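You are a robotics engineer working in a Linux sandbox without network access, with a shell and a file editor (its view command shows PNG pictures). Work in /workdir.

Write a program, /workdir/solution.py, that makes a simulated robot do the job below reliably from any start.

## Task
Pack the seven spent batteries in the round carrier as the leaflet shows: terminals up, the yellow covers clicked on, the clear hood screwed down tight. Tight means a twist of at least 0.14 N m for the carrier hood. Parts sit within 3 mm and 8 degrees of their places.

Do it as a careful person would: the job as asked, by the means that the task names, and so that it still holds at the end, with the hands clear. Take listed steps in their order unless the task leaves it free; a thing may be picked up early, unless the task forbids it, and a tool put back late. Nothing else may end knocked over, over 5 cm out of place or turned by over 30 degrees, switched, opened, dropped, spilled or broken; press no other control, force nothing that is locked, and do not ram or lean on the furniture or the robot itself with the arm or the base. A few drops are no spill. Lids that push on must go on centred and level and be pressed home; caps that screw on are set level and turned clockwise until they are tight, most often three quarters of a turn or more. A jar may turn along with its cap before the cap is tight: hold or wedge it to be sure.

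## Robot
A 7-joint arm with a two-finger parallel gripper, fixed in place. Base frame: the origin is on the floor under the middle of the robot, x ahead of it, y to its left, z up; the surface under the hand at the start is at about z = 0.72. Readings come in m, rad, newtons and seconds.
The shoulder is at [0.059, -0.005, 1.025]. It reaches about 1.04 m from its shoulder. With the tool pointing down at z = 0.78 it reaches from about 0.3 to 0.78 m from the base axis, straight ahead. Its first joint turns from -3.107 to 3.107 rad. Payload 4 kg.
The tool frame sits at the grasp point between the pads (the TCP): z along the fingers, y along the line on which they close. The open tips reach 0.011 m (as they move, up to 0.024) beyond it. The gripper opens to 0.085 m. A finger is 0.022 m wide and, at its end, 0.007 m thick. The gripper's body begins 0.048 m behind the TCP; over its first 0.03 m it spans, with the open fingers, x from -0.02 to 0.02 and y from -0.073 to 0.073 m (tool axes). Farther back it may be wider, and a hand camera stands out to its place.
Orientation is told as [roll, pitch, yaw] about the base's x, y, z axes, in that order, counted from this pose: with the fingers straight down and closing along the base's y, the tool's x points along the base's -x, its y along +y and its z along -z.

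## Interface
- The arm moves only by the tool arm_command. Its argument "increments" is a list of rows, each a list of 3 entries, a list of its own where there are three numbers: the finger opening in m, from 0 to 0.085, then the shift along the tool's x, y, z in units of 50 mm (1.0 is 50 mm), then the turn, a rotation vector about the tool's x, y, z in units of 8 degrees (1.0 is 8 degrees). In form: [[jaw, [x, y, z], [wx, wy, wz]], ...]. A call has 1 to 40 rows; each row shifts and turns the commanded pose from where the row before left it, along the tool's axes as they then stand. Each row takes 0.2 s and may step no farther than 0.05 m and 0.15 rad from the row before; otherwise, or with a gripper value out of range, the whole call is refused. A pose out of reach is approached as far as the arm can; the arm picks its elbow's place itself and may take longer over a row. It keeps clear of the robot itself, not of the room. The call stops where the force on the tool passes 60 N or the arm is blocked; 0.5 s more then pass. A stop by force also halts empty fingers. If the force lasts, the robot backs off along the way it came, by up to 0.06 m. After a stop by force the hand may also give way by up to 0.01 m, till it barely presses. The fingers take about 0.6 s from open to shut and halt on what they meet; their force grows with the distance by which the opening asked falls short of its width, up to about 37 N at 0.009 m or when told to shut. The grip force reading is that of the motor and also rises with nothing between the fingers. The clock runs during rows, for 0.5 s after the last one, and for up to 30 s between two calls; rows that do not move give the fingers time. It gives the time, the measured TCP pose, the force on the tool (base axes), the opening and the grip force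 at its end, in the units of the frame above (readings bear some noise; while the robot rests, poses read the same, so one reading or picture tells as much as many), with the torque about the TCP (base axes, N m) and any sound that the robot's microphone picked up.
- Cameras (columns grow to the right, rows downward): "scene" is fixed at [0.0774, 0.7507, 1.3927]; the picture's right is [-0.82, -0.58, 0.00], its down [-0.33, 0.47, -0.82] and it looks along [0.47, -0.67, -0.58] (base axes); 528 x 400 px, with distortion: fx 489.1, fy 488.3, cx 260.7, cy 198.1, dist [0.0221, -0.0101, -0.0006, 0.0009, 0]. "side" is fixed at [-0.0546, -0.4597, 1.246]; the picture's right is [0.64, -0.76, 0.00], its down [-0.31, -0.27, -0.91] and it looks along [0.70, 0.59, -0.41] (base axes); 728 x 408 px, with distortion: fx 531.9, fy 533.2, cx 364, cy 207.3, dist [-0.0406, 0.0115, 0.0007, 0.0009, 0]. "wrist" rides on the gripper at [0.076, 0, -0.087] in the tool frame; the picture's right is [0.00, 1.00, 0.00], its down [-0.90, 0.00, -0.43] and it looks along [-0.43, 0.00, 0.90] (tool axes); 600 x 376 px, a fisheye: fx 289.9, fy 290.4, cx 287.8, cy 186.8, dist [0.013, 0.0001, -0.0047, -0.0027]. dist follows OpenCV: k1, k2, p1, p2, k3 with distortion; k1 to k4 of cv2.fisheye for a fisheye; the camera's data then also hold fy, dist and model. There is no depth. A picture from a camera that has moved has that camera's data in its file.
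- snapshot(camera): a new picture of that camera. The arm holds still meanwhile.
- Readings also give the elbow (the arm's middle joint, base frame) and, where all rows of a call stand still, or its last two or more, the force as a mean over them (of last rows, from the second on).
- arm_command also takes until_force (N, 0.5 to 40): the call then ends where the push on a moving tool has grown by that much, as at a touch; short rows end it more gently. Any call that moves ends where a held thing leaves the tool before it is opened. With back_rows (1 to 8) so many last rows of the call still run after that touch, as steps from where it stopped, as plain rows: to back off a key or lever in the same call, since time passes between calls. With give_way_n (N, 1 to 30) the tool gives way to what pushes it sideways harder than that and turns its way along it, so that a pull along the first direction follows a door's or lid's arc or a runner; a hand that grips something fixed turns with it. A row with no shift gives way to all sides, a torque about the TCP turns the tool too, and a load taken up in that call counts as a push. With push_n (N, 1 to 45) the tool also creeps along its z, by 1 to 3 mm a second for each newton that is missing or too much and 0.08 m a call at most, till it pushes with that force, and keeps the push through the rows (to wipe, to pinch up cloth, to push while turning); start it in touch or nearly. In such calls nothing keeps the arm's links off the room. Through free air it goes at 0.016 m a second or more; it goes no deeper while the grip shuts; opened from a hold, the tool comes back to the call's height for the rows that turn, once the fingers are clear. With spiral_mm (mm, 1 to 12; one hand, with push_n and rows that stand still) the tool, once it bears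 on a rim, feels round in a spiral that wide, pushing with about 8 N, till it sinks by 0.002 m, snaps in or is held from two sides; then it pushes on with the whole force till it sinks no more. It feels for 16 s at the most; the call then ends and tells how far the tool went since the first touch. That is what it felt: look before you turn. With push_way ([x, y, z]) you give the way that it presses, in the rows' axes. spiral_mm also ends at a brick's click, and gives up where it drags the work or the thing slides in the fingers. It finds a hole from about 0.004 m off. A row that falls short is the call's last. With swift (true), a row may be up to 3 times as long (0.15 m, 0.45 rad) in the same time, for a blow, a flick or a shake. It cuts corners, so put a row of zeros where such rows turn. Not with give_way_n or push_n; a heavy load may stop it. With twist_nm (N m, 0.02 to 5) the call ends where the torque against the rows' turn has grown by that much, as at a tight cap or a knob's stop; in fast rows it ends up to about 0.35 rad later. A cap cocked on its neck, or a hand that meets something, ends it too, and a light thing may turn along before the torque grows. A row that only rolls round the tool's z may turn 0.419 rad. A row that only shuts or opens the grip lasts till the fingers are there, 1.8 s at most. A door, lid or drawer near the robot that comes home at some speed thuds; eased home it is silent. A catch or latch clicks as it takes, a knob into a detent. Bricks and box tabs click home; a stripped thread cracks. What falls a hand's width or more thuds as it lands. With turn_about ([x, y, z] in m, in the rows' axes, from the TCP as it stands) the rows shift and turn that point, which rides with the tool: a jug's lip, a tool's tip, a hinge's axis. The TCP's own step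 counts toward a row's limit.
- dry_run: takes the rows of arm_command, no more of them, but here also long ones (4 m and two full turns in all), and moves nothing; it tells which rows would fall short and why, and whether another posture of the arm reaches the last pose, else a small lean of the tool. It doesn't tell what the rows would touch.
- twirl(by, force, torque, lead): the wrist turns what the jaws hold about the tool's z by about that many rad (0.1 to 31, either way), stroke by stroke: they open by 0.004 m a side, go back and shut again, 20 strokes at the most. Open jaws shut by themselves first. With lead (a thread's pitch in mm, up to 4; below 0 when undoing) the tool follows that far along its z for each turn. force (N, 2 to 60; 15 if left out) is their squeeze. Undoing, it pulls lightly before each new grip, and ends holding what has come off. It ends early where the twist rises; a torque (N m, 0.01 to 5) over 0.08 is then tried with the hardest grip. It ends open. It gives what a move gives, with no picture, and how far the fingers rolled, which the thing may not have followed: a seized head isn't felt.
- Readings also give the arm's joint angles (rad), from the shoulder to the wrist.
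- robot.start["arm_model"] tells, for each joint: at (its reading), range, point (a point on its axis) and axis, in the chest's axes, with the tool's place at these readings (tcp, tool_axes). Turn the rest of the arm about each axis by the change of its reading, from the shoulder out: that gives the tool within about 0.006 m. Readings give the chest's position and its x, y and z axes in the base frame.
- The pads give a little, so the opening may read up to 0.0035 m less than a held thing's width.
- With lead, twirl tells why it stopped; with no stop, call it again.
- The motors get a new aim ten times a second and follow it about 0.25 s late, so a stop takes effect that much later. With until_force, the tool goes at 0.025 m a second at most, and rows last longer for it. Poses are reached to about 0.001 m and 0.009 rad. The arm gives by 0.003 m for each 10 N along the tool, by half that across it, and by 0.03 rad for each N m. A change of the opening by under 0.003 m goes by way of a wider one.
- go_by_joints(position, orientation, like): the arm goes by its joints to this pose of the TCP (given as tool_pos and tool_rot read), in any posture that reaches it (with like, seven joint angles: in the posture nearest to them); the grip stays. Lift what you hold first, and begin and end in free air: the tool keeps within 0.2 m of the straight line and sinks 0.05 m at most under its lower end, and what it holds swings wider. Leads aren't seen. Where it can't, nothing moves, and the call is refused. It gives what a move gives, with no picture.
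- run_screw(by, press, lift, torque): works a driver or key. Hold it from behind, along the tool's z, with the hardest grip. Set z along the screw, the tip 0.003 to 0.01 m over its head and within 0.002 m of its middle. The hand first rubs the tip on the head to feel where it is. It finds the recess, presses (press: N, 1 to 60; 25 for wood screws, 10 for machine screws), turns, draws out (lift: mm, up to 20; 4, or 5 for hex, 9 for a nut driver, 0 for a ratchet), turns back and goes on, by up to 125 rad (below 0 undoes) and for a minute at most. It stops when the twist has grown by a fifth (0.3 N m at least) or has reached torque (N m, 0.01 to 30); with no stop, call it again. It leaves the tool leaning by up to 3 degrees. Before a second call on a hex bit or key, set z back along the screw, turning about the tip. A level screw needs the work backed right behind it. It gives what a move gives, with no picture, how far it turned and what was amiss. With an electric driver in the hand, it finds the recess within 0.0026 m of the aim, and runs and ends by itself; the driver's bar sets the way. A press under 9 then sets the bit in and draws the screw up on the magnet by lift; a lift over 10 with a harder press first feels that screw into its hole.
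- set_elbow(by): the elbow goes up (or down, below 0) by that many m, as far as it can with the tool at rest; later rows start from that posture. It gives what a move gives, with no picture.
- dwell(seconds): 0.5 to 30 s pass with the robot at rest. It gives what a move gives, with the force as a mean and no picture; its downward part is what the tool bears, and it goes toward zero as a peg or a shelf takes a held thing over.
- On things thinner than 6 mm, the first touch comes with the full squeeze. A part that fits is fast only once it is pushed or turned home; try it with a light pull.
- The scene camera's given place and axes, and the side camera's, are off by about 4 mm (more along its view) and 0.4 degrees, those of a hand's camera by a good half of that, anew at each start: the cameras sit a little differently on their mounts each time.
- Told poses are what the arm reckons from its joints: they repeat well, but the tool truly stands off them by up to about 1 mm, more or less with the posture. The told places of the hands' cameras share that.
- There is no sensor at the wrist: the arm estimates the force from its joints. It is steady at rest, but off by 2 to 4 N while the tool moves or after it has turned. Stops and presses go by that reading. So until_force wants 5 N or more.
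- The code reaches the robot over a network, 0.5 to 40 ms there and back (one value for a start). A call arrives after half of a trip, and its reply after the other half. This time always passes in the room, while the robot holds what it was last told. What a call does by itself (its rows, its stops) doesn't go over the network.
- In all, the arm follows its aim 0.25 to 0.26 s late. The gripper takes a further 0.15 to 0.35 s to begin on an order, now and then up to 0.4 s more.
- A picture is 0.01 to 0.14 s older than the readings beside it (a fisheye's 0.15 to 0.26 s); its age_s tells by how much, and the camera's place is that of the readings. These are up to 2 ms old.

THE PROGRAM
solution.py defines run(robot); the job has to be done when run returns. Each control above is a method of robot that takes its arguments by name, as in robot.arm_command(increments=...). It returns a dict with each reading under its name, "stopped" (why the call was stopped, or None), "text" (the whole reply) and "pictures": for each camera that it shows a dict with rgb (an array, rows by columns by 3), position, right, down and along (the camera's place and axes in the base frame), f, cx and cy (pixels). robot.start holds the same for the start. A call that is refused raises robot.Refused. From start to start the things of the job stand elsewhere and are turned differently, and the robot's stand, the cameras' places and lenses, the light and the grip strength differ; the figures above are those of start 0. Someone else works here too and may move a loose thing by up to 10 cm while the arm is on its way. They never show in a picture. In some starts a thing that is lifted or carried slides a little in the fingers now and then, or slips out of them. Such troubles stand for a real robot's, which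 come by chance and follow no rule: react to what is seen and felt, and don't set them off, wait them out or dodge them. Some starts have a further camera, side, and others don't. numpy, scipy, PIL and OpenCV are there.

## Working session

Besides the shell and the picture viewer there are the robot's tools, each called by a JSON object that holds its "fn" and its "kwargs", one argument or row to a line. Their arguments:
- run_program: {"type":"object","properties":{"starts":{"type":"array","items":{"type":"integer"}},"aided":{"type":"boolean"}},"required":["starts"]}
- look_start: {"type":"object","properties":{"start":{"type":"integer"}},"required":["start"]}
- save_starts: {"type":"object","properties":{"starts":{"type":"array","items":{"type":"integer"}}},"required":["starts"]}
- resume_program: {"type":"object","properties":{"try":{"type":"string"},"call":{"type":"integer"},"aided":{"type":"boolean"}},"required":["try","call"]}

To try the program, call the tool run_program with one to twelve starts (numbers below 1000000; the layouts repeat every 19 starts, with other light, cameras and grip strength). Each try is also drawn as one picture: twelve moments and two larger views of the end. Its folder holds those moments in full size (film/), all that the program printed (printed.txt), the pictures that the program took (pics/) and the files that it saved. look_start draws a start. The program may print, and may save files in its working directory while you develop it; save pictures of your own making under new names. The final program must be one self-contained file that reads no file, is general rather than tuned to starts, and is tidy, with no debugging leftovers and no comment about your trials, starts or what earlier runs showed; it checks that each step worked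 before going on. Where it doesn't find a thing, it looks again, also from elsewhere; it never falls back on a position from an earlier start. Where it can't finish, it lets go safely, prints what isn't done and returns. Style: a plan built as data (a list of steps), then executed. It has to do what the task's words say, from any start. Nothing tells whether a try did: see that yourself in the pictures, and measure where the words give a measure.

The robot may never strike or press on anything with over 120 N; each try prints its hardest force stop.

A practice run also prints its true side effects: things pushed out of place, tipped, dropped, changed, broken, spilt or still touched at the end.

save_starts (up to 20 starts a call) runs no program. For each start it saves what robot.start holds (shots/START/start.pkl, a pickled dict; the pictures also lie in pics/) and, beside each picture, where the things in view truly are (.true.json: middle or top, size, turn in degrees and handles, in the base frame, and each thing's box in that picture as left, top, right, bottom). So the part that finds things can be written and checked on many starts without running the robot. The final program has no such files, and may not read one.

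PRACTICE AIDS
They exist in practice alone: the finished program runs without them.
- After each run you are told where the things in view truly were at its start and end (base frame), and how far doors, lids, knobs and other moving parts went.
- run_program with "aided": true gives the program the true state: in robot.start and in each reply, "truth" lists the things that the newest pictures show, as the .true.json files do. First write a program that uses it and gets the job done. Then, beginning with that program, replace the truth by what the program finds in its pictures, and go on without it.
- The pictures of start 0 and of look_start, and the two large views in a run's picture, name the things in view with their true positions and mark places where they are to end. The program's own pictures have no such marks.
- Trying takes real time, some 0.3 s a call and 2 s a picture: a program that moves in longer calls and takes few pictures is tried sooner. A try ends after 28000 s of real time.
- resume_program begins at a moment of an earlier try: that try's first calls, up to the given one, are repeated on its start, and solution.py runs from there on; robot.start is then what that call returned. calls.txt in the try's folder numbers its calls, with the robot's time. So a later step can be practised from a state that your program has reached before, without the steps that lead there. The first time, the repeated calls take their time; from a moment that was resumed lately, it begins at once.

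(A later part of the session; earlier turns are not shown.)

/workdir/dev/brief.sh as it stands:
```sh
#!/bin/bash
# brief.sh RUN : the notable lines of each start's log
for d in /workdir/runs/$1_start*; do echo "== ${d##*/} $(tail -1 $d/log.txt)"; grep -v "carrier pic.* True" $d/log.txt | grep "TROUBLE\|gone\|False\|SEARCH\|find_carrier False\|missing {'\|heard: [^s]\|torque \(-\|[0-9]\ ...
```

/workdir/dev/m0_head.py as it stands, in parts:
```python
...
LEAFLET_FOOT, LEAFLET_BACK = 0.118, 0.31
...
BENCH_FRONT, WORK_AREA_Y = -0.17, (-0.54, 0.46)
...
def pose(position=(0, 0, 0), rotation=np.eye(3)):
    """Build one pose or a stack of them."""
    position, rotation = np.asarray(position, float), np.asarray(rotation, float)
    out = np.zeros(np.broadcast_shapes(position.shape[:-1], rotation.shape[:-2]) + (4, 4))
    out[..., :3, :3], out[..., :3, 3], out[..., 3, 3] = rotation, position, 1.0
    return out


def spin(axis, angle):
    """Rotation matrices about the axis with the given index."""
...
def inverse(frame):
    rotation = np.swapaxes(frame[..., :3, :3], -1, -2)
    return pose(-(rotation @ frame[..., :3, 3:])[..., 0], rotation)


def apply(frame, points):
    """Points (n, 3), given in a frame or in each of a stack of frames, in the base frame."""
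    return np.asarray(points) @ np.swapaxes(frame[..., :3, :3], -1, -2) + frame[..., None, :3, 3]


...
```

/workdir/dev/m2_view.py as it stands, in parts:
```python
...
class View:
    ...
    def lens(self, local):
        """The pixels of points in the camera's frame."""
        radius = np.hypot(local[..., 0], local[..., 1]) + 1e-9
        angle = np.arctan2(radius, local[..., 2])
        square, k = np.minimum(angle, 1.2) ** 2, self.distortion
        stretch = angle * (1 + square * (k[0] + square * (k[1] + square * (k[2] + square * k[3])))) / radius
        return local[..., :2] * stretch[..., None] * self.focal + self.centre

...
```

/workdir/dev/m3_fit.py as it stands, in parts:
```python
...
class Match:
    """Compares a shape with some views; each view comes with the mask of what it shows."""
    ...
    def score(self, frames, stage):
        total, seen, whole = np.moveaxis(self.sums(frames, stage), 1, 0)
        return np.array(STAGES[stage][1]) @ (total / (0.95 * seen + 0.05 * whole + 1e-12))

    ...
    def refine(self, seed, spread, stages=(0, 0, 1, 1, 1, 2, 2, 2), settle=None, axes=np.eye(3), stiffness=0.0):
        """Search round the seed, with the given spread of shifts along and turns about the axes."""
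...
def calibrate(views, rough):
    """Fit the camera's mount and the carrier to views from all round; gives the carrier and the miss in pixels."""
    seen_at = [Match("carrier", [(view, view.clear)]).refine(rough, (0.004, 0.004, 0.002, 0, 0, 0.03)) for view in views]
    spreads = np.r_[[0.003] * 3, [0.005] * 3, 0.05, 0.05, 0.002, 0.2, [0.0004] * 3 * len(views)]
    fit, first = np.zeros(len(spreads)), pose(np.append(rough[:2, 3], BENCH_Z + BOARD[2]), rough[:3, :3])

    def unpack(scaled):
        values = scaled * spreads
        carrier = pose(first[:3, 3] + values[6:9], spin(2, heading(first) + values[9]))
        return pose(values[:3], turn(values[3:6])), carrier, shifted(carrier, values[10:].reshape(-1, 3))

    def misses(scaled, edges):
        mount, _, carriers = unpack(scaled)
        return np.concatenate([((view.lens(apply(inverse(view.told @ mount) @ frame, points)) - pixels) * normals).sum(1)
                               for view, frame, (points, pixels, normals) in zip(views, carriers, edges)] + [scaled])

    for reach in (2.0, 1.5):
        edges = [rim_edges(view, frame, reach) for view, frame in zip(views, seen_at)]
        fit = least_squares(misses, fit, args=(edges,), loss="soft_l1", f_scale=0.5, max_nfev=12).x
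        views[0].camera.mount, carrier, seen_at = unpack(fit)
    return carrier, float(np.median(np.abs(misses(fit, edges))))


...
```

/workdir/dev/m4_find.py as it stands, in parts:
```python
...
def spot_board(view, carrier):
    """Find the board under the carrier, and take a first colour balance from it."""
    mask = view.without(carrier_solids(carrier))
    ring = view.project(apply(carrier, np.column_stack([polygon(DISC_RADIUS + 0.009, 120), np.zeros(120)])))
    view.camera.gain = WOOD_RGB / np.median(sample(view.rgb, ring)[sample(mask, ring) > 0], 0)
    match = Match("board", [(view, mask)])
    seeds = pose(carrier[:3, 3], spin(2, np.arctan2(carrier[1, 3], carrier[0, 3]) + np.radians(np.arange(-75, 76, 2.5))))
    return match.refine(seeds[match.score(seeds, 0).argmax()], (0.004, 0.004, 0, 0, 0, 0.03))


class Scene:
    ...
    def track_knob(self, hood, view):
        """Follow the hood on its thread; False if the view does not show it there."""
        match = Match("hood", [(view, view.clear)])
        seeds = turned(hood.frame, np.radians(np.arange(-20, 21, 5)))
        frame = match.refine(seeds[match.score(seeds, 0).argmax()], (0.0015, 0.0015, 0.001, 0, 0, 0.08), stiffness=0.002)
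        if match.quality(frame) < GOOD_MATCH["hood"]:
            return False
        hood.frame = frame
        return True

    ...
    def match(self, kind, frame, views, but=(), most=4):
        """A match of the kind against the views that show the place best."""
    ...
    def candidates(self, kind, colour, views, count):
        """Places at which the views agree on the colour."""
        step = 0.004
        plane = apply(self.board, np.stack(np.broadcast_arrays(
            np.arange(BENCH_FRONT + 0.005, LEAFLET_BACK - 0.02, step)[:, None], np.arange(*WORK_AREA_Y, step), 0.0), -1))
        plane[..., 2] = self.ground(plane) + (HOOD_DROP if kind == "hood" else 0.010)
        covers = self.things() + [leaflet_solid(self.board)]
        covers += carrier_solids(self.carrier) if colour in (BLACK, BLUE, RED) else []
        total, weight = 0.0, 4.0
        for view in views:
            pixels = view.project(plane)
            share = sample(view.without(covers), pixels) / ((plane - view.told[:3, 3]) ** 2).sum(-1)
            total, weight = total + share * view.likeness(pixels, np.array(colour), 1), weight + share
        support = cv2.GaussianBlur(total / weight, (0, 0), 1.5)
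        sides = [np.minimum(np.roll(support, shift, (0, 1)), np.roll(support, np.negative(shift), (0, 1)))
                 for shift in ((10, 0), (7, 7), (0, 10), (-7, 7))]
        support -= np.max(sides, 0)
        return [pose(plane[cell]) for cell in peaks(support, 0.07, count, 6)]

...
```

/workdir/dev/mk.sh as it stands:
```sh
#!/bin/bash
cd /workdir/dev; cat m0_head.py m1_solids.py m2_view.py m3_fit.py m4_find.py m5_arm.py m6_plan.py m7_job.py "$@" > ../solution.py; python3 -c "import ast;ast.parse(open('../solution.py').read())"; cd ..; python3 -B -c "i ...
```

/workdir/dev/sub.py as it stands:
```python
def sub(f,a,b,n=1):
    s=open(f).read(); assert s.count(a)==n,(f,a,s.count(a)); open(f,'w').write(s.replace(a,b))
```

```bash
cd /workdir/dev; cat > e10.py <<'E'
from sub import sub
sub('m3_fit.py','''    seen_at = [Match("carrier", [(view, view.clear)]).refine(rough, (0.004, 0.004, 0.002, 0, 0, 0.03)) for view in views]
''','''    seen_at = [Match("carrier", [(view, view.clear)]).refine(rough, (0.004, 0.004, 0.002, 0, 0, 0.03))
               for view in views]
''')
sub('m3_fit.py','''        return np.concatenate([((view.lens(apply(inverse(view.told @ mount) @ frame, points)) - pixels) * normals).sum(1)
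                               for view, frame, (points, pixels, normals) in zip(views, carriers, edges)] + [scaled])
''','''        offsets = [(view.lens(apply(inverse(view.told @ mount) @ frame, points)) - pixels) * normals
                   for view, frame, (points, pixels, normals) in zip(views, carriers, edges)]
        return np.append(np.vstack(offsets).sum(1), scaled)
''')
sub('m4_find.py','''    seeds = pose(carrier[:3, 3], spin(2, np.arctan2(carrier[1, 3], carrier[0, 3]) + np.radians(np.arange(-75, 76, 2.5))))
''','''    outwards = np.arctan2(carrier[1, 3], carrier[0, 3])
    seeds = pose(carrier[:3, 3], spin(2, outwards + np.radians(np.arange(-75, 76, 2.5))))
''')
sub('m4_find.py','''        frame = match.refine(seeds[match.score(seeds, 0).argmax()], (0.0015, 0.0015, 0.001, 0, 0, 0.08), stiffness=0.002)
''','''        seed = seeds[match.score(seeds, 0).argmax()]
        frame = match.refine(seed, (0.0015, 0.0015, 0.001, 0, 0, 0.08), stiffness=0.002)
''')
sub('m4_find.py','''        plane = apply(self.board, np.stack(np.broadcast_arrays(
            np.arange(BENCH_FRONT + 0.005, LEAFLET_BACK - 0.02, step)[:, None], np.arange(*WORK_AREA_Y, step), 0.0), -1))
''','''        xs, ys = np.arange(BENCH_FRONT + 0.005, LEAFLET_BACK - 0.02, step), np.arange(*WORK_AREA_Y, step)
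        plane = apply(self.board, np.stack(np.broadcast_arrays(xs[:, None], ys, 0.0), -1))
''')
E
python3 e10.py; ./mk.sh dbg.py; awk 'length>120{print FILENAME": "FNR": "length}' m[0-7]*.py
```

```text
(no output)
```

{"fn": "run_program", "kwargs": {
  "starts": [100,101,102,103,104,105,106,107],
  "aided": false
}}

```text
start 100: the program ran to its end; ended at 502 s after 257 calls; force stops 0; side effects: none; picture: runs/017_start100/film.png
truly, at the start (base frame, m): large battery middle [0.597, -0.08, 0.76], turned 77.0 degrees; block battery middle [0.455, -0.085, 0.744], turned 85.0 degrees; medium battery middle [0.513, -0.016, 0.754], turned 147.0 degrees; block battery middle [0.505, -0.237, 0.744], turned -95.0 degrees; large battery middle [0.574, 0.009, 0.76], turned -87.0 degrees; block battery middle [0.635, -0.016, 0.753], turned -157.0 degrees; medium battery middle [0.625, -0.267, 0.745], turned -167.0 degrees; terminal cover middle [0.561, -0.228, 0.728], turned 118.0 degrees; terminal cover middle [0.616, -0.208, 0.728], turned 122.0 degrees; terminal cover middle [0.684, -0.153, 0.737], turned 28.0 degrees; carrier hood middle [0.56, 0.407, 0.779], turned 140.0 degrees
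truly, at the end (base frame, m): large battery middle [0.533, 0.106, 0.77], turned 117.0 degrees; block battery middle [0.62, 0.175, 0.763], turned 51.0 degrees; medium battery middle [0.571, 0.186, 0.764], turned 130.0 degrees; block battery middle [0.571, 0.075, 0.763], turned -103.0 degrees; large battery middle [0.641, 0.13, 0.77], turned -43.0 degrees; block battery middle [0.533, 0.156, 0.763], turned 154.0 degrees; medium battery middle [0.619, 0.086, 0.764], turned -174.0 degrees; terminal cover middle [0.571, 0.075, 0.784], turned 77.0 degrees; terminal cover middle [0.533, 0.156, 0.784], turned 154.0 degrees; terminal cover middle [0.62, 0.175, 0.784], turned 51.0 degrees; carrier hood middle [0.584, 0.13, 0.789], turned 113.0 degrees; battery carrier middle [0.584, 0.13, 0.779], turned -90.0 degrees; battery board middle [0.583, 0.13, 0.724], turned -90.0 degrees; leaflet middle [0.807, 0.112, 0.853], turned -92.0 degrees; green-marked carton top front flap middle [0.933, 0.26, 0.956], turned to -1.0 degrees (shut 90.0, open 0.0); green-marked carton middle [0.933, 0.26, 0.821], turned -94.0 degrees
truly, parts that move: red carton top front flap turns from 90 (shut) to 0 (open) degrees: -52.8 at the start, -52.8 to -52.8 on the way, -52.8 at the end; green-marked carton top front flap turns from 90 (shut) to 0 (open) degrees: -1 at the start, -1 to -1 on the way, -1 at the end; plain carton top front flap turns from 90 (shut) to 0 (open) degrees: 2 at the start, 2 to 2 on the way, 2 at the end; small carton top front flap turns from 90 (shut) to 0 (open) degrees: 48.2 at the start, 48.2 to 48.2 on the way, 48.2 at the end; small carton tape length turns from 0 (shut) to 165 (open) degrees: -90 at the start, -90 to -90 on the way, -90 at the end; plain carton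 tape length turns from 0 (shut) to 165 (open) degrees: -90 at the start, -90 to -90 on the way, -90 at the end; green-marked carton tape length turns from 0 (shut) to 165 (open) degrees: -90 at the start, -90 to -90 on the way, -90 at the end; small carton top left flap turns from 90 (shut) to 0 (open) degrees: -12 at the start, -12 to -12 on the way, -12 at the end
The carrier is packed and its hood is tight.

start 101: the program ran to its end; ended at 717 s after 354 calls; force stops 0; side effects: none; picture: runs/017_start101/film.png
truly, at the start (base frame, m): large battery middle [0.702, -0.268, 0.736], turned 180.0 degrees; block battery middle [0.509, -0.21, 0.744], turned 156.0 degrees; medium battery middle [0.564, -0.247, 0.745], turned 41.0 degrees; block battery middle [0.789, -0.227, 0.744], turned -113.0 degrees; large battery middle [0.669, -0.162, 0.76], turned 60.0 degrees; block battery middle [0.532, -0.042, 0.753], turned -123.0 degrees; medium battery middle [0.589, -0.318, 0.745], turned 138.0 degrees; terminal cover middle [0.667, -0.324, 0.728], turned 141.0 degrees; terminal cover middle [0.622, -0.231, 0.735], turned 26.0 degrees; terminal cover middle [0.649, -0.105, 0.737], turned 101.0 degrees; carrier hood middle [0.61, 0.299, 0.779], turned -169.0 degrees; battery carrier middle [0.635, 0.08, 0.779], turned -90.0 degrees; battery board middle [0.635, 0.08, 0.724], turned -90.0 degrees
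truly, at the end (base frame, m): large battery middle [0.585, 0.056, 0.77], turned -90.0 degrees; block battery middle [0.673, 0.124, 0.763], turned -129.0 degrees; medium battery middle [0.624, 0.136, 0.764], turned 98.0 degrees; block battery middle [0.585, 0.105, 0.763], turned -26.0 degrees; large battery middle [0.694, 0.08, 0.77], turned 165.0 degrees; block battery middle [0.624, 0.024, 0.763], turned -103.0 degrees; medium battery middle [0.673, 0.035, 0.764], turned -164.0 degrees; terminal cover middle [0.585, 0.105, 0.784], turned 154.0 degrees; terminal cover middle [0.624, 0.024, 0.784], turned 77.0 degrees; terminal cover middle [0.673, 0.124, 0.784], turned 51.0 degrees; carrier hood middle [0.637, 0.08, 0.789], turned -129.0 degrees; battery carrier middle [0.637, 0.08, 0.779], turned -90.0 degrees; battery board middle [0.635, 0.08, 0.724], turned -90.0 degrees; leaflet middle [0.85, 0.08, 0.853], turned -90.0 degrees; green-marked carton top front flap middle [0.983, 0.21, 0.956], turned to -1.0 degrees (shut 90.0, open 0.0); green-marked carton middle [0.983, 0.21, 0.821], turned -94.0 degrees
truly, parts that move: red carton top front flap turns from 90 (shut) to 0 (open) degrees: -52.8 at the start, -52.8 to -52.8 on the way, -52.8 at the end; green-marked carton top front flap turns from 90 (shut) to 0 (open) degrees: -1 at the start, -1 to -1 on the way, -1 at the end; plain carton top front flap turns from 90 (shut) to 0 (open) degrees: 2 at the start, 2 to 2 on the way, 2 at the end; small carton top front flap turns from 90 (shut) to 0 (open) degrees: 48.2 at the start, 48.2 to 48.2 on the way, 48.2 at the end; small carton tape length turns from 0 (shut) to 165 (open) degrees: -90 at the start, -90 to -90 on the way, -90 at the end; plain carton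 tape length turns from 0 (shut) to 165 (open) degrees: -90 at the start, -90 to -90 on the way, -90 at the end; small carton far side panel turns from 0 (shut) to 88 (open) degrees: 0 at the start, 0 to 0 on the way, 0 at the end; small carton top left flap turns from 90 (shut) to 0 (open) degrees: -12 at the start, -12 to -12 on the way, -12 at the end
Could not put a block battery into socket 2 this time: the block slipped out of the fingers.
Could not put a block battery into socket 6 this time: the block slipped out of the fingers.
The carrier is packed and its hood is tight.

start 102: the program ran to its end; ended at 704 s after 366 calls; force stops 0; side effects: none; picture: runs/017_start102/film.png
truly, at the start (base frame, m): large battery middle [0.782, -0.223, 0.751], turned 87.0 degrees; block battery middle [0.713, -0.133, 0.753], turned 39.0 degrees; medium battery middle [0.617, -0.257, 0.745], turned 11.0 degrees; block battery middle [0.514, 0.075, 0.744], turned -60.0 degrees; large battery middle [0.633, -0.115, 0.76], turned 34.0 degrees; block battery middle [0.644, -0.198, 0.744], turned -81.0 degrees; medium battery middle [0.545, -0.239, 0.745], turned -78.0 degrees; terminal cover middle [0.563, -0.076, 0.737], turned 116.0 degrees; terminal cover middle [0.686, 0.0, 0.737], turned 128.0 degrees; terminal cover middle [0.699, -0.071, 0.737], turned 35.0 degrees; carrier hood middle [0.597, 0.351, 0.779], turned 62.0 degrees; battery carrier middle [0.635, 0.13, 0.779], turned -90.0 degrees; battery board middle [0.635, 0.13, 0.724], turned -90.0 degrees
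truly, at the end (base frame, m): large battery middle [0.694, 0.131, 0.77], turned 161.0 degrees; block battery middle [0.625, 0.075, 0.763], turned 77.0 degrees; medium battery middle [0.625, 0.186, 0.764], turned -7.0 degrees; block battery middle [0.586, 0.155, 0.763], turned -26.0 degrees; large battery middle [0.586, 0.106, 0.77], turned -153.0 degrees; block battery middle [0.673, 0.175, 0.763], turned -128.0 degrees; medium battery middle [0.672, 0.085, 0.764], turned -70.0 degrees; terminal cover middle [0.586, 0.155, 0.784], turned 154.0 degrees; terminal cover middle [0.625, 0.075, 0.784], turned 77.0 degrees; terminal cover middle [0.673, 0.175, 0.784], turned 52.0 degrees; carrier hood middle [0.637, 0.13, 0.789], turned -8.0 degrees; battery carrier middle [0.637, 0.13, 0.779], turned -90.0 degrees; battery board middle [0.635, 0.13, 0.724], turned -90.0 degrees; leaflet middle [0.86, 0.104, 0.853], turned -88.0 degrees; green-marked carton top front flap middle [0.983, 0.261, 0.956], turned to -1.0 degrees (shut 90.0, open 0.0); green-marked carton middle [0.983, 0.261, 0.821], turned -93.0 degrees
truly, parts that move: red carton top front flap turns from 90 (shut) to 0 (open) degrees: -52.8 at the start, -52.8 to -52.8 on the way, -52.8 at the end; green-marked carton top front flap turns from 90 (shut) to 0 (open) degrees: -1 at the start, -1 to -1 on the way, -1 at the end; plain carton top front flap turns from 90 (shut) to 0 (open) degrees: 2 at the start, 2 to 2 on the way, 2 at the end; small carton top front flap turns from 90 (shut) to 0 (open) degrees: 48.2 at the start, 48.2 to 48.2 on the way, 48.2 at the end; small carton tape length turns from 0 (shut) to 165 (open) degrees: -90 at the start, -90 to -90 on the way, -90 at the end; plain carton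 tape length turns from 0 (shut) to 165 (open) degrees: -90 at the start, -90 to -90 on the way, -90 at the end; small carton top left flap turns from 90 (shut) to 0 (open) degrees: -12 at the start, -12 to -12 on the way, -12 at the end; small carton far side panel turns from 0 (shut) to 88 (open) degrees: 0 at the start, 0 to 0 on the way, 0 at the end
Could not put a large battery into socket 1 this time: the large slipped out of the fingers.
Could not put a large battery into socket 1 this time: the fingers did not close on the large.
Could not put a block battery into socket 4 this time: the block slipped out of the fingers.
The carrier is packed and its hood is tight.

start 103: the program ran to its end; ended at 576 s after 310 calls; force stops 0; side effects: none; picture: runs/017_start103/film.png
truly, at the start (base frame, m): large battery middle [0.697, 0.235, 0.751], turned 140.0 degrees; block battery middle [0.659, 0.186, 0.744], turned 16.0 degrees; medium battery middle [0.468, 0.042, 0.754], turned -136.0 degrees; block battery middle [0.414, 0.028, 0.744], turned -61.0 degrees; large battery middle [0.571, 0.141, 0.76], turned -145.0 degrees; block battery middle [0.54, 0.179, 0.753], turned -82.0 degrees; medium battery middle [0.581, -0.003, 0.733], turned -134.0 degrees; terminal cover middle [0.18, 0.308, 0.737], turned 47.0 degrees; terminal cover middle [0.484, 0.151, 0.737], turned 94.0 degrees; terminal cover middle [0.542, 0.081, 0.737], turned -95.0 degrees; carrier hood middle [0.142, 0.469, 0.779], turned 63.0 degrees; battery carrier middle [0.357, 0.258, 0.779], turned -45.0 degrees; battery board middle [0.357, 0.258, 0.724], turned -45.0 degrees
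truly, at the end (base frame, m): large battery middle [0.339, 0.205, 0.77], turned 100.0 degrees; block battery middle [0.388, 0.21, 0.763], turned 122.0 degrees; medium battery middle [0.31, 0.289, 0.764], turned -78.0 degrees; block battery middle [0.304, 0.24, 0.763], turned 19.0 degrees; large battery middle [0.398, 0.298, 0.77], turned -161.0 degrees; block battery middle [0.352, 0.315, 0.763], turned -84.0 degrees; medium battery middle [0.414, 0.252, 0.764], turned -12.0 degrees; terminal cover middle [0.388, 0.21, 0.784], turned -57.0 degrees; terminal cover middle [0.352, 0.315, 0.784], turned 96.0 degrees; terminal cover middle [0.304, 0.24, 0.784], turned -161.0 degrees; carrier hood middle [0.358, 0.258, 0.789], turned 7.0 degrees; battery carrier middle [0.358, 0.258, 0.779], turned -45.0 degrees; battery board middle [0.357, 0.258, 0.724], turned -45.0 degrees; leaflet middle [0.517, 0.417, 0.853], turned -45.0 degrees; green-marked carton top front flap middle [0.51, 0.596, 0.956], turned to -1.0 degrees (shut 90.0, open 0.0); green-marked carton middle [0.511, 0.597, 0.821], turned -48.0 degrees
truly, parts that move: red carton top front flap turns from 90 (shut) to 0 (open) degrees: -52.8 at the start, -52.8 to -52.8 on the way, -52.8 at the end; green-marked carton top front flap turns from 90 (shut) to 0 (open) degrees: -1 at the start, -1 to -1 on the way, -1 at the end; plain carton top front flap turns from 90 (shut) to 0 (open) degrees: 2 at the start, 2 to 2 on the way, 2 at the end; small carton top front flap turns from 90 (shut) to 0 (open) degrees: 48.2 at the start, 48.2 to 48.2 on the way, 48.2 at the end; plain carton tape length turns from 0 (shut) to 165 (open) degrees: -90 at the start, -90 to -90 on the way, -90 at the end; small carton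 top left flap turns from 90 (shut) to 0 (open) degrees: -12 at the start, -12 to -12 on the way, -12 at the end; plain carton top right flap turns from 90 (shut) to 0 (open) degrees: 1.2 at the start, 1.2 to 1.2 on the way, 1.2 at the end; small carton far side panel turns from 0 (shut) to 88 (open) degrees: 0 at the start, 0 to 0 on the way, 0 at the end
The carrier is packed and its hood is tight.

start 104: the program ran to its end; ended at 568 s after 309 calls; force stops 0; side effects: none; picture: runs/017_start104/film.png
truly, at the start (base frame, m): large battery middle [0.46, -0.023, 0.751], turned 148.0 degrees; block battery middle [0.614, -0.149, 0.744], turned 136.0 degrees; medium battery middle [0.777, -0.121, 0.745], turned 153.0 degrees; block battery middle [0.698, -0.19, 0.744], turned 173.0 degrees; large battery middle [0.584, -0.061, 0.76], turned 64.0 degrees; block battery middle [0.654, -0.104, 0.753], turned 127.0 degrees; medium battery middle [0.645, -0.042, 0.754], turned 136.0 degrees; terminal cover middle [0.617, 0.052, 0.737], turned -159.0 degrees; terminal cover middle [0.461, 0.04, 0.728], turned -60.0 degrees; terminal cover middle [0.516, -0.228, 0.728], turned -16.0 degrees; carrier hood middle [0.527, 0.427, 0.779], turned 42.0 degrees; battery carrier middle [0.585, 0.18, 0.779], turned -90.0 degrees; battery board middle [0.585, 0.18, 0.724], turned -90.0 degrees; leaflet middle [0.808, 0.163, 0.853], turned -88.0 degrees
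truly, at the end (base frame, m): large battery middle [0.536, 0.157, 0.77], turned -126.0 degrees; block battery middle [0.574, 0.126, 0.763], turned 77.0 degrees; medium battery middle [0.622, 0.137, 0.764], turned -167.0 degrees; block battery middle [0.535, 0.207, 0.763], turned 154.0 degrees; large battery middle [0.644, 0.181, 0.77], turned 153.0 degrees; block battery middle [0.623, 0.226, 0.763], turned -128.0 degrees; medium battery middle [0.575, 0.237, 0.764], turned 90.0 degrees; terminal cover middle [0.535, 0.207, 0.784], turned 154.0 degrees; terminal cover middle [0.574, 0.126, 0.784], turned -102.0 degrees; terminal cover middle [0.623, 0.226, 0.784], turned 52.0 degrees; carrier hood middle [0.587, 0.181, 0.789], turned 96.0 degrees; battery carrier middle [0.587, 0.181, 0.779], turned -90.0 degrees; battery board middle [0.585, 0.18, 0.724], turned -90.0 degrees; leaflet middle [0.808, 0.163, 0.853], turned -88.0 degrees; green-marked carton top front flap middle [0.933, 0.31, 0.956], turned to -1.0 degrees (shut 90.0, open 0.0); green-marked carton middle [0.933, 0.31, 0.821], turned -94.0 degrees
truly, parts that move: red carton top front flap turns from 90 (shut) to 0 (open) degrees: -52.8 at the start, -52.8 to -52.8 on the way, -52.8 at the end; green-marked carton top front flap turns from 90 (shut) to 0 (open) degrees: -1 at the start, -1 to -1 on the way, -1 at the end; plain carton top front flap turns from 90 (shut) to 0 (open) degrees: 2 at the start, 2 to 2 on the way, 2 at the end; small carton top front flap turns from 90 (shut) to 0 (open) degrees: 48.2 at the start, 48.2 to 48.2 on the way, 48.2 at the end; small carton tape length turns from 0 (shut) to 165 (open) degrees: -90 at the start, -90 to -90 on the way, -90 at the end; plain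 carton tape length turns from 0 (shut) to 165 (open) degrees: -90 at the start, -90 to -90 on the way, -90 at the end; green-marked carton tape length turns from 0 (shut) to 165 (open) degrees: -90 at the start, -90 to -90 on the way, -90 at the end; small carton far side panel turns from 0 (shut) to 88 (open) degrees: 0 at the start, 0 to 0 on the way, 0 at the end
Could not click a cover onto the battery in socket 6 this time: the fingers did not close on the cover.
Could not click a cover onto the battery in socket 6 this time: the fingers did not close on the cover.
The carrier is packed and its hood is tight.

start 105: the program ran to its end; ended at 774 s after 401 calls; force stops 0; side effects: none; picture: runs/017_start105/film.png
truly, at the start (base frame, m): large battery middle [0.677, -0.077, 0.76], turned -150.0 degrees; block battery middle [0.747, -0.275, 0.744], turned 121.0 degrees; medium battery middle [0.771, -0.085, 0.754], turned 78.0 degrees; block battery middle [0.591, -0.282, 0.744], turned 71.0 degrees; large battery middle [0.848, -0.147, 0.736], turned 94.0 degrees; block battery middle [0.623, -0.104, 0.753], turned -11.0 degrees; medium battery middle [0.645, -0.234, 0.745], turned 76.0 degrees; terminal cover middle [0.563, 0.014, 0.732], turned -122.0 degrees; terminal cover middle [0.564, -0.078, 0.728], turned -107.0 degrees; terminal cover middle [0.672, -0.167, 0.737], turned 140.0 degrees; carrier hood middle [0.649, 0.372, 0.779], turned -65.0 degrees
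truly, at the end (base frame, m): large battery middle [0.742, 0.13, 0.77], turned 150.0 degrees; block battery middle [0.673, 0.074, 0.763], turned 77.0 degrees; medium battery middle [0.721, 0.085, 0.764], turned 102.0 degrees; block battery middle [0.722, 0.174, 0.763], turned 51.0 degrees; large battery middle [0.634, 0.105, 0.77], turned 22.0 degrees; block battery middle [0.634, 0.154, 0.763], turned -25.0 degrees; medium battery middle [0.673, 0.185, 0.764], turned 148.0 degrees; terminal cover middle [0.673, 0.074, 0.784], turned -103.0 degrees; terminal cover middle [0.634, 0.154, 0.784], turned -25.0 degrees; terminal cover middle [0.722, 0.174, 0.784], turned -129.0 degrees; carrier hood middle [0.685, 0.129, 0.789], turned -143.0 degrees; battery carrier middle [0.685, 0.129, 0.779], turned -90.0 degrees; battery board middle [0.684, 0.129, 0.724], turned -90.0 degrees; leaflet middle [0.9, 0.13, 0.853], turned -90.0 degrees; foil-lined carton top front flap middle [1.034, 0.095, 0.905], turned to -35.1 degrees (shut 90.0, open 0.0); green-marked carton top front flap middle [1.033, 0.26, 0.956], turned to -1.0 degrees (shut 90.0, open 0.0)
truly, parts that move: red carton top front flap turns from 90 (shut) to 0 (open) degrees: -52.8 at the start, -52.8 to -52.8 on the way, -52.8 at the end; green-marked carton top front flap turns from 90 (shut) to 0 (open) degrees: -1 at the start, -1 to -1 on the way, -1 at the end; foil-lined carton top front flap turns from 90 (shut) to 0 (open) degrees: -35.1 at the start, -35.1 to -35.1 on the way, -35.1 at the end; plain carton top front flap turns from 90 (shut) to 0 (open) degrees: 2 at the start, 2 to 2 on the way, 2 at the end; small carton top front flap turns from 90 (shut) to 0 (open) degrees: 48.2 at the start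, 48.2 to 48.2 on the way, 48.2 at the end; small carton tape length turns from 0 (shut) to 165 (open) degrees: -90 at the start, -90 to -90 on the way, -90 at the end; plain carton tape length turns from 0 (shut) to 165 (open) degrees: -90 at the start, -90 to -90 on the way, -90 at the end; small carton far side panel turns from 0 (shut) to 88 (open) degrees: 0 at the start, 0 to 0 on the way, 0 at the end
Could not put a large battery into socket 1 this time: the large is no longer where it was seen.
Could not put a block battery into socket 6 this time: the block is no longer where it was seen.
Could not click a cover onto the battery in socket 6 this time: the cover does not go into its seat.
The carrier is packed and its hood is tight.

start 106: the program ran to its end; ended at 530 s after 290 calls; force stops 0; side effects: none; picture: runs/017_start106/film.png
truly, at the start (base frame, m): large battery middle [0.588, -0.164, 0.76], turned -142.0 degrees; block battery middle [0.552, -0.031, 0.753], turned 93.0 degrees; medium battery middle [0.529, -0.25, 0.745], turned -69.0 degrees; block battery middle [0.405, -0.114, 0.744], turned -5.0 degrees; large battery middle [0.76, -0.13, 0.751], turned -15.0 degrees; block battery middle [0.485, -0.092, 0.753], turned 98.0 degrees; medium battery middle [0.411, -0.174, 0.745], turned 35.0 degrees; terminal cover middle [0.458, 0.0, 0.737], turned -19.0 degrees; terminal cover middle [0.658, -0.23, 0.728], turned -154.0 degrees; terminal cover middle [0.487, -0.194, 0.731], turned 172.0 degrees; carrier hood middle [0.512, 0.432, 0.779], turned -140.0 degrees; battery carrier middle [0.535, 0.13, 0.779], turned -90.0 degrees; battery board middle [0.535, 0.13, 0.724], turned -90.0 degrees; leaflet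 middle [0.75, 0.13, 0.853], turned -90.0 degrees; plain carton top front flap middle [0.9, -0.064, 0.944], turned to 2.0 degrees (shut 90.0, open 0.0); green-marked carton top front flap middle [0.883, 0.26, 0.956], turned to -1.0 degrees (shut 90.0, open 0.0)
truly, at the end (base frame, m): large battery middle [0.594, 0.131, 0.77], turned -53.0 degrees; block battery middle [0.573, 0.176, 0.763], turned 51.0 degrees; medium battery middle [0.573, 0.086, 0.764], turned 0.0 degrees; block battery middle [0.486, 0.156, 0.763], turned 154.0 degrees; large battery middle [0.486, 0.106, 0.77], turned 115.0 degrees; block battery middle [0.524, 0.076, 0.763], turned 77.0 degrees; medium battery middle [0.525, 0.187, 0.764], turned 138.0 degrees; terminal cover middle [0.486, 0.156, 0.784], turned -25.0 degrees; terminal cover middle [0.573, 0.176, 0.784], turned -129.0 degrees; terminal cover middle [0.524, 0.076, 0.784], turned -103.0 degrees; carrier hood middle [0.537, 0.131, 0.789], turned 129.0 degrees; battery carrier middle [0.537, 0.131, 0.779], turned -90.0 degrees; battery board middle [0.535, 0.13, 0.724], turned -90.0 degrees; leaflet middle [0.75, 0.13, 0.853], turned -90.0 degrees; green-marked carton top front flap middle [0.883, 0.26, 0.956], turned to -1.0 degrees (shut 90.0, open 0.0); foil-lined carton middle [0.904, 0.094, 0.801], turned -93.0 degrees
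truly, parts that move: plain carton top front flap turns from 90 (shut) to 0 (open) degrees: 2 at the start, 2 to 2 on the way, 2 at the end; green-marked carton top front flap turns from 90 (shut) to 0 (open) degrees: -1 at the start, -1 to -1 on the way, -1 at the end; red carton top front flap turns from 90 (shut) to 0 (open) degrees: -52.8 at the start, -52.8 to -52.8 on the way, -52.8 at the end; small carton top front flap turns from 90 (shut) to 0 (open) degrees: 48.2 at the start, 48.2 to 48.2 on the way, 48.2 at the end; small carton tape length turns from 0 (shut) to 165 (open) degrees: -90 at the start, -90 to -90 on the way, -90 at the end; plain carton tape length turns from 0 (shut) to 165 (open) degrees: -90 at the start, -90 to -90 on the way, -90 at the end; small carton top left flap turns from 90 (shut) to 0 (open) degrees: -12 at the start, -12 to -12 on the way, -12 at the end; small carton far side panel turns from 0 (shut) to 88 (open) degrees: 0 at the start, 0 to 0 on the way, 0 at the end
The carrier is packed and its hood is tight.

start 107: the program ran to its end; ended at 566 s after 306 calls; force stops 0; side effects: none; picture: runs/017_start107/film.png
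truly, at the start (base frame, m): large battery middle [0.718, -0.227, 0.736], turned -179.0 degrees; block battery middle [0.694, -0.127, 0.753], turned 89.0 degrees; medium battery middle [0.758, -0.061, 0.754], turned 5.0 degrees; block battery middle [0.807, -0.181, 0.744], turned 109.0 degrees; large battery middle [0.634, -0.269, 0.751], turned -167.0 degrees; block battery middle [0.602, -0.004, 0.753], turned 151.0 degrees; medium battery middle [0.553, 0.025, 0.745], turned 82.0 degrees; terminal cover middle [0.608, -0.102, 0.737], turned 41.0 degrees; terminal cover middle [0.563, -0.193, 0.728], turned -15.0 degrees; terminal cover middle [0.684, 0.0, 0.737], turned 135.0 degrees; carrier hood middle [0.623, 0.401, 0.777], turned -125.0 degrees; battery carrier middle [0.685, 0.13, 0.779], turned -90.0 degrees; battery board middle [0.685, 0.13, 0.724], turned -90.0 degrees; leaflet middle [0.9, 0.13, 0.853], turned -90.0 degrees
truly, at the end (base frame, m): large battery middle [0.635, 0.105, 0.77], turned 103.0 degrees; block battery middle [0.723, 0.175, 0.763], turned 51.0 degrees; medium battery middle [0.722, 0.086, 0.764], turned 13.0 degrees; block battery middle [0.674, 0.075, 0.763], turned 77.0 degrees; large battery middle [0.744, 0.13, 0.77], turned -88.0 degrees; block battery middle [0.635, 0.156, 0.763], turned 155.0 degrees; medium battery middle [0.674, 0.186, 0.764], turned 19.0 degrees; terminal cover middle [0.723, 0.175, 0.784], turned 52.0 degrees; terminal cover middle [0.674, 0.075, 0.784], turned 77.0 degrees; terminal cover middle [0.635, 0.156, 0.784], turned 155.0 degrees; carrier hood middle [0.686, 0.13, 0.789], turned 128.0 degrees; battery carrier middle [0.686, 0.13, 0.779], turned -90.0 degrees; battery board middle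 [0.685, 0.13, 0.724], turned -90.0 degrees; leaflet middle [0.9, 0.13, 0.853], turned -90.0 degrees; green-marked carton top front flap middle [1.033, 0.26, 0.956], turned to -1.0 degrees (shut 90.0, open 0.0); green-marked carton middle [1.033, 0.26, 0.821], turned -94.0 degrees
truly, parts that move: red carton top front flap turns from 90 (shut) to 0 (open) degrees: -52.8 at the start, -52.8 to -52.8 on the way, -52.8 at the end; green-marked carton top front flap turns from 90 (shut) to 0 (open) degrees: -1 at the start, -1 to -1 on the way, -1 at the end; plain carton top front flap turns from 90 (shut) to 0 (open) degrees: 2 at the start, 2 to 2 on the way, 2 at the end; small carton top front flap turns from 90 (shut) to 0 (open) degrees: 48.2 at the start, 48.2 to 48.2 on the way, 48.2 at the end; small carton tape length turns from 0 (shut) to 165 (open) degrees: -90 at the start, -90 to -90 on the way, -90 at the end; green-marked carton tape length turns from 0 (shut) to 165 (open) degrees: -90 at the start, -90 to -90 on the way, -90 at the end; small carton far side panel turns from 0 (shut) to 88 (open) degrees: 0 at the start, 0 to 0 on the way, 0 at the end; small carton top left flap turns from 90 (shut) to 0 (open) degrees: -12 at the start, -12 to -12 on the way, -12 at the end
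Could not put a large battery into socket 1 this time: the large is no longer where it was seen.
The carrier is packed and its hood is tight.
```

```bash
cd /workdir/dev; ./brief.sh 017 170; ls ../runs/017_start100 ../runs/017_start100/film
```

```text
== 017_start100 [502#257] cpu 54 MB 284
[352#199]   lowered short=12.8 lateral (0.2 0.1)
[405#213]   torque 0.05 turns 0.76
[424#221]   torque 0.01 turns 1.52
[443#229]   torque 0.03 turns 2.28
[462#237]   torque -0.04 turns 3.04
[482#246]   torque 0.08 turns 3.8
[499#254]   torque 0.86 turns 4.04
== 017_start101 [717#354] cpu 90 MB 357
[217#110] TROUBLE the block slipped out of the fingers
[220#111] SEARCH {'block': 1} [[0.574, 0.035, 0.81], [0.615, 0.112, 0.836]]
[341#175] TROUBLE the block slipped out of the fingers
[344#176] SEARCH {'block': 1} [[0.517, 0.083, 0.765]]
[437#216]   lowered short=17.7 lateral (-0.1 0.5)
[536#270]   lowered short=10.5 lateral (0.2 0.1)
[604#302]   torque 0.0 turns 0.76
[625#310]   torque 0.02 turns 1.52
[647#318]   torque 0.04 turns 2.28
[668#326]   torque -0.02 turns 3.04
[690#335]   torque 0.03 turns 3.8
[705#343]   torque 0.2 turns 3.98
[714#351]   torque 0.74 turns 4.01
== 017_start102 [704#366] cpu 94 MB 364
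[72#27] TROUBLE the large slipped out of the fingers
[74#28] SEARCH {'large': 1} [[0.663, 0.008, 0.816], [0.692, 0.131, 0.843]]
[114#43] TROUBLE the fingers did not close on the large
[117#44] SEARCH {'large': 1} [[0.781, -0.223, 0.75]]
[353#177]      arm_  z=0.9074 F=[0.5, 1.4, 0.9] Tz=-0.3 w=0.0 ff=26.3 heard: thud 
[354#178] TROUBLE the block slipped out of the fingers
[356#179] SEARCH {'block': 1} [[0.712, -0.131, 0.881]]
[514#268]   lowered short=7.8 lateral (0.3 -0.1)
[594#314]   torque 0.0 turns 0.76
[615#322]   torque 0.0 turns 1.52
[634#330]   torque -0.01 turns 2.28
[653#338]   torque -0.02 turns 3.04
[675#347]   torque 0.06 turns 3.8
[691#355]   torque 0.19 turns 3.99
[701#363]   torque 0.81 turns 4.04
== 017_start103 [576#310] cpu 59 MB 302
[480#266]   torque 0.04 turns 0.76
[498#274]   torque 0.05 turns 1.52
[517#282]   torque 0.0 turns 2.28
[536#290]   torque 0.07 turns 3.04
[557#299]   torque 0.0 turns 3.8
[574#307]   torque 0.73 turns 4.01
== 017_start104 [568#309] cpu 64 MB 303
[237#133]   lowered short=17.9 lateral (0.7 0.4)
[344#198] TROUBLE the fingers did not close on the cover
[346#199] SEARCH {'cover': 1} [[0.462, 0.041, 0.729]]
[374#213] TROUBLE the fingers did not close on the cover
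[376#214] SEARCH {'cover': 1} [[0.463, 0.041, 0.729]]
[410#233]   lowered short=9.2 lateral (0.2 -0.4)
[473#265]   torque 0.07 turns 0.76
[492#273]   torque -0.31 turns 1.52
[511#281]   torque 0.12 turns 2.28
[530#289]   torque -0.08 turns 3.04
[550#298]   torque -0.13 turns 3.8
[565#306]   torque 0.48 turns 3.99
== 017_start105 [774#399] cpu 84 MB 310
[64#23]  sharpen pic10 large False [ 0.676 -0.076  0.76 ] moved (0.0 0.0 0.0) q=0.01 tilt 0 
[64#23] TROUBLE the large is no longer where it was seen
[68#24] SEARCH {'large': 1} [[0.676, -0.076, 0.76]]
[357#186]  sharpen pic39 block False [ 0.545 -0.189  0.733] moved (0.0 0.0 0.0) q=0.57 tilt 90 
[357#186] TROUBLE the block is no longer where it was seen
[360#187] SEARCH {'block': 1} [[0.545, -0.189, 0.733]]
[438#225]   lowered short=16.6 lateral (0.3 -0.3)
[547#279]   lowered short=7.0 lateral (0.9 0.4)
[561#287]   lowered short=6.4 lateral (0.4 0.0)
[574#295]   lowered short=6.1 lateral (-0.1 0.3)
[582#297] TROUBLE the cover does not go into its seat
[595#306] SEARCH {} [[0.672, 0.072, 0.791]]
[666#347]   torque 0.04 turns 0.76
[685#355]   torque 0.05 turns 1.52
[704#363]   torque 0.06 turns 2.28
[724#371]   torque 0.06 turns 3.04
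[744#380]   torque 0.06 turns 3.8
[761#388]   torque 0.14 turns 4.02
[771#396]   torque 0.46 turns 4.03
== 017_start106 [530#290] cpu 57 MB 306
[287#161]   lowered short=10.4 lateral (0.4 0.2)
[436#246]   torque -0.03 turns 0.76
[455#254]   torque 0.19 turns 1.52
[473#262]   torque 0.12 turns 2.28
[492#270]   torque -0.02 turns 3.04
[511#279]   torque 0.04 turns 3.8
[527#287]   torque 0.36 turns 4.04
== 017_start107 [566#305] cpu 66 MB 328
[61#22]  sharpen pic10 large False [ 0.634 -0.269  0.751] moved (0.0 0.0 0.0) q=0.01 tilt 0 
[61#22] TROUBLE the large is no longer where it was seen
[64#23] SEARCH {'large': 1} [[0.634, -0.269, 0.751]]
[356#194]   lowered short=7.4 lateral (-0.1 0.4)
[470#261]   torque 0.0 turns 0.76
[488#269]   torque 0.04 turns 1.52
[507#277]   torque 0.01 turns 2.28
[526#285]   torque 0.01 turns 3.04
[546#294]   torque 0.02 turns 3.8
[563#302]   torque 0.57 turns 4.06
../runs/017_start100:
calls.txt
film
film.png
log.txt
pics
printed.txt
shots.pkl
solution.py

../runs/017_start100/film:
00_0s.png
01_21s.png
02_77s.png
03_95s.png
04_124s.png
05_151s.png
06_190s.png
07_225s.png
08_282s.png
09_336s.png
10_433s.png
11_502s.png
```

View /workdir/runs/017_start105/film.png

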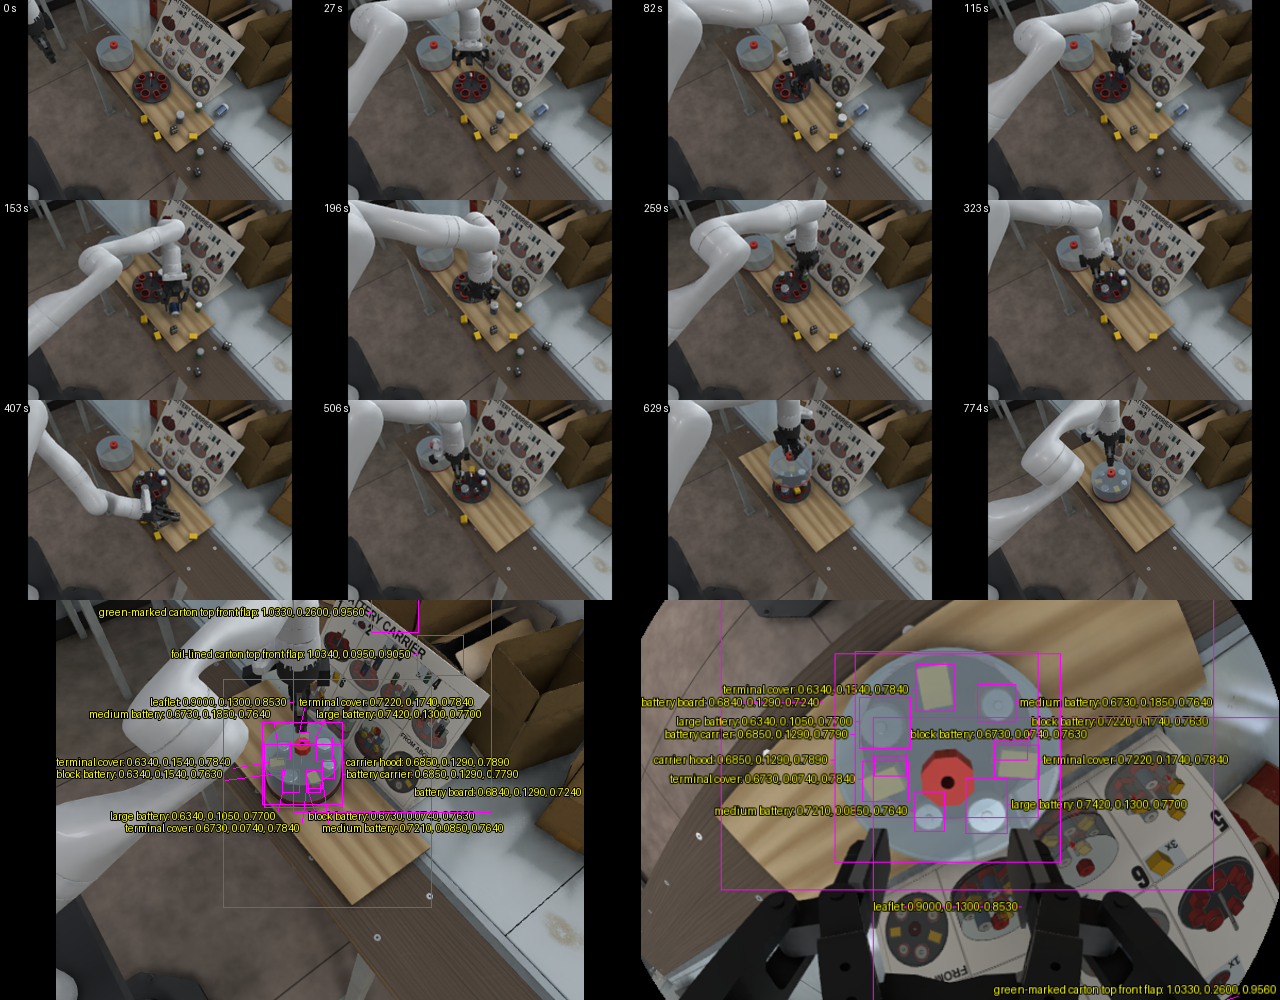

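```bash
cd /workdir/runs; awk -F'[][#]' '$2>325 && $2<412' 017_start104/log.txt | cut -c1-200; echo; awk -F'[][#]' '$2>450' 017_start104/log.txt | cut -c1-170
```

```text
[329#187]      arm_  z=0.8039 F=[0.5, -0.2, 1.4] Tz=0.15 w=0.0224 ff=25.2 heard: snap stopped in row 9: the force on the tool changed 
[329#187]   lowered short=0.2 lateral (1.4 -0.2)
[330#188]      arm_ {'push_n': 18} z=0.8035 F=[-3.4, -2.5, 18.6] Tz=0.19 w=0.0224 ff=25.3 
[334#191]   carrier pic38 True moved (0.7 -0.1 -0.2) q=0.68 shown=0.22 
[334#191]   seated pic38 True q=0.89 
[334#191] PACK cover 5
[336#193]  sharpen pic39 cover True [0.462 0.041 0.729] moved (-0.0 0.4 0.0) q=0.89 tilt 0 
[344#198] TROUBLE the fingers did not close on the cover
[346#199] PACK cover 5
[346#199] SEARCH {'cover': 1} [[0.462, 0.041, 0.729]]
[361#206]   carrier pic42 True moved (0.4 0.4 -1.1) q=0.62 shown=0.22 
[361#206] find 3 views; missing {}
[361#206]     cover [0.462 0.042 0.729] q=0.84 tilt 0 
[367#208]  sharpen pic43 cover True [0.463 0.041 0.729] moved (0.3 -0.2 0.0) q=0.87 tilt 0 
[367#208]   carrier pic43 True moved (0.5 -0.3 -0.7) q=0.57 shown=0.22 
[374#213] TROUBLE the fingers did not close on the cover
[376#214] PACK cover 5
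[376#214] SEARCH {'cover': 1} [[0.463, 0.041, 0.729]]
[390#221] find 3 views; missing {}
[390#221]     cover [0.458 0.038 0.729] q=0.82 tilt 0 
[396#223]  sharpen pic47 cover True [0.458 0.039 0.729] moved (-0.5 0.3 0.0) q=0.90 tilt 0 
[403#227]  picked d0 cost 2.0 w=0.0224 tooltilt 0
[405#229]   hold pic48 (0.5 0.1 -0.1) pitch -0.8 q=0.85 
[405#229]   carrier pic48 True moved (-2.3 0.8 0.5) q=0.69 shown=0.27 
[410#233]      arm_  z=0.8206 F=[-0.1, -1.3, 0.7] Tz=-0.1 w=0.0224 ff=24.8 stopped in row 6: the force on the tool changed 
[410#233]   lowered short=9.2 lateral (0.2 -0.4)

[459#260]   knob pic53 True moved (0.1 -0.1 1.7) 0 off seat (0.1 -0.1 6.7) q=0.86 
[470#263]      arm_ {'push_n': 6, 'twist_nm': 0.5} z=0.8556 F=[-8.8, -1.6, 6.3] Tz=-0.04 w=0.0333 ff=25.4 
[471#264]      arm_ {'push_n': 12} z=0.8556 F=[-8.2, -1.4, 13.5] Tz=0.01 w=0.0333 ff=25.0 
[473#265]   torque 0.07 turns 0.76
[479#268]   knob pic54 True moved (0.1 0.3 -0.3) -1 off seat (0.2 0.2 5.4) q=0.86 
[489#271]      arm_ {'push_n': 6, 'twist_nm': 0.5} z=0.8542 F=[-4.4, 0.2, 7.9] Tz=-0.08 w=0.0333 ff=24.5 
[490#272]      arm_ {'push_n': 12} z=0.8542 F=[-6.2, -0.7, 12.1] Tz=-0.16 w=0.0333 ff=24.4 
[492#273]   torque -0.31 turns 1.52
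[498#276]   knob pic55 True moved (0.2 0.1 -0.1) -2 off seat (0.4 0.3 4.4) q=0.86 
[508#279]      arm_ {'push_n': 6, 'twist_nm': 0.5} z=0.8528 F=[-9.4, 1.9, 5.4] Tz=-0.21 w=0.0333 ff=23.9 
[509#280]      arm_ {'push_n': 12} z=0.8527 F=[-11.5, 0.9, 12.8] Tz=-0.13 w=0.0333 ff=24.2 
[511#281]   torque 0.12 turns 2.28
[517#284]   knob pic56 True moved (0.2 -0.2 0.2) -3 off seat (0.5 0.2 3.7) q=0.86 
[527#287]      arm_ {'push_n': 6, 'twist_nm': 0.5} z=0.8518 F=[-6.7, -0.1, 4.4] Tz=-0.14 w=0.0333 ff=23.9 
[529#288]      arm_ {'push_n': 12} z=0.8518 F=[-8.9, -0.2, 12.6] Tz=0.01 w=0.0333 ff=23.3 
[530#289]   torque -0.08 turns 3.04
[536#292]   knob pic57 True moved (0.4 0.2 0.1) 3 off seat (0.9 0.4 2.8) q=0.86 
[545#295]      arm_ {'push_n': 6, 'twist_nm': 0.5} z=0.8518 F=[-7.9, 1.2, 5.4] Tz=-0.32 w=0.0333 ff=22.8 
[547#296]      arm_ {'push_n': 10, 'twist_nm': 0.3} z=0.8516 F=[-7.3, 0.6, 10.8] Tz=-0.17 w=0.0333 ff=23.4 
[549#297]      arm_ {'push_n': 12} z=0.8514 F=[-7.4, 1.7, 11.6] Tz=-0.02 w=0.0333 ff=23.5 
[550#298]   torque -0.13 turns 3.8
[556#301]   knob pic58 True moved (0.4 0.3 -0.2) -5 off seat (1.3 0.7 1.6) q=0.86 
[562#304]      arm_ {'push_n': 10, 'twist_nm': 0.3} z=0.8501 F=[-5.3, 1.0, -3.8] Tz=0.02 w=0.0333 ff=22.4 stopped in row 16: the torque grew by the amount
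[564#305]      arm_ {'push_n': 12} z=0.8494 F=[-8.6, -1.9, 11.4] Tz=0.48 w=0.0339 ff=23.9 
[565#306]   torque 0.48 turns 3.99
[567#308]   knob pic59 True moved (0.1 -0.2 0.1) 2 off seat (1.4 0.5 1.5) q=0.89 
[568#309] cpu 64 MB 303
```

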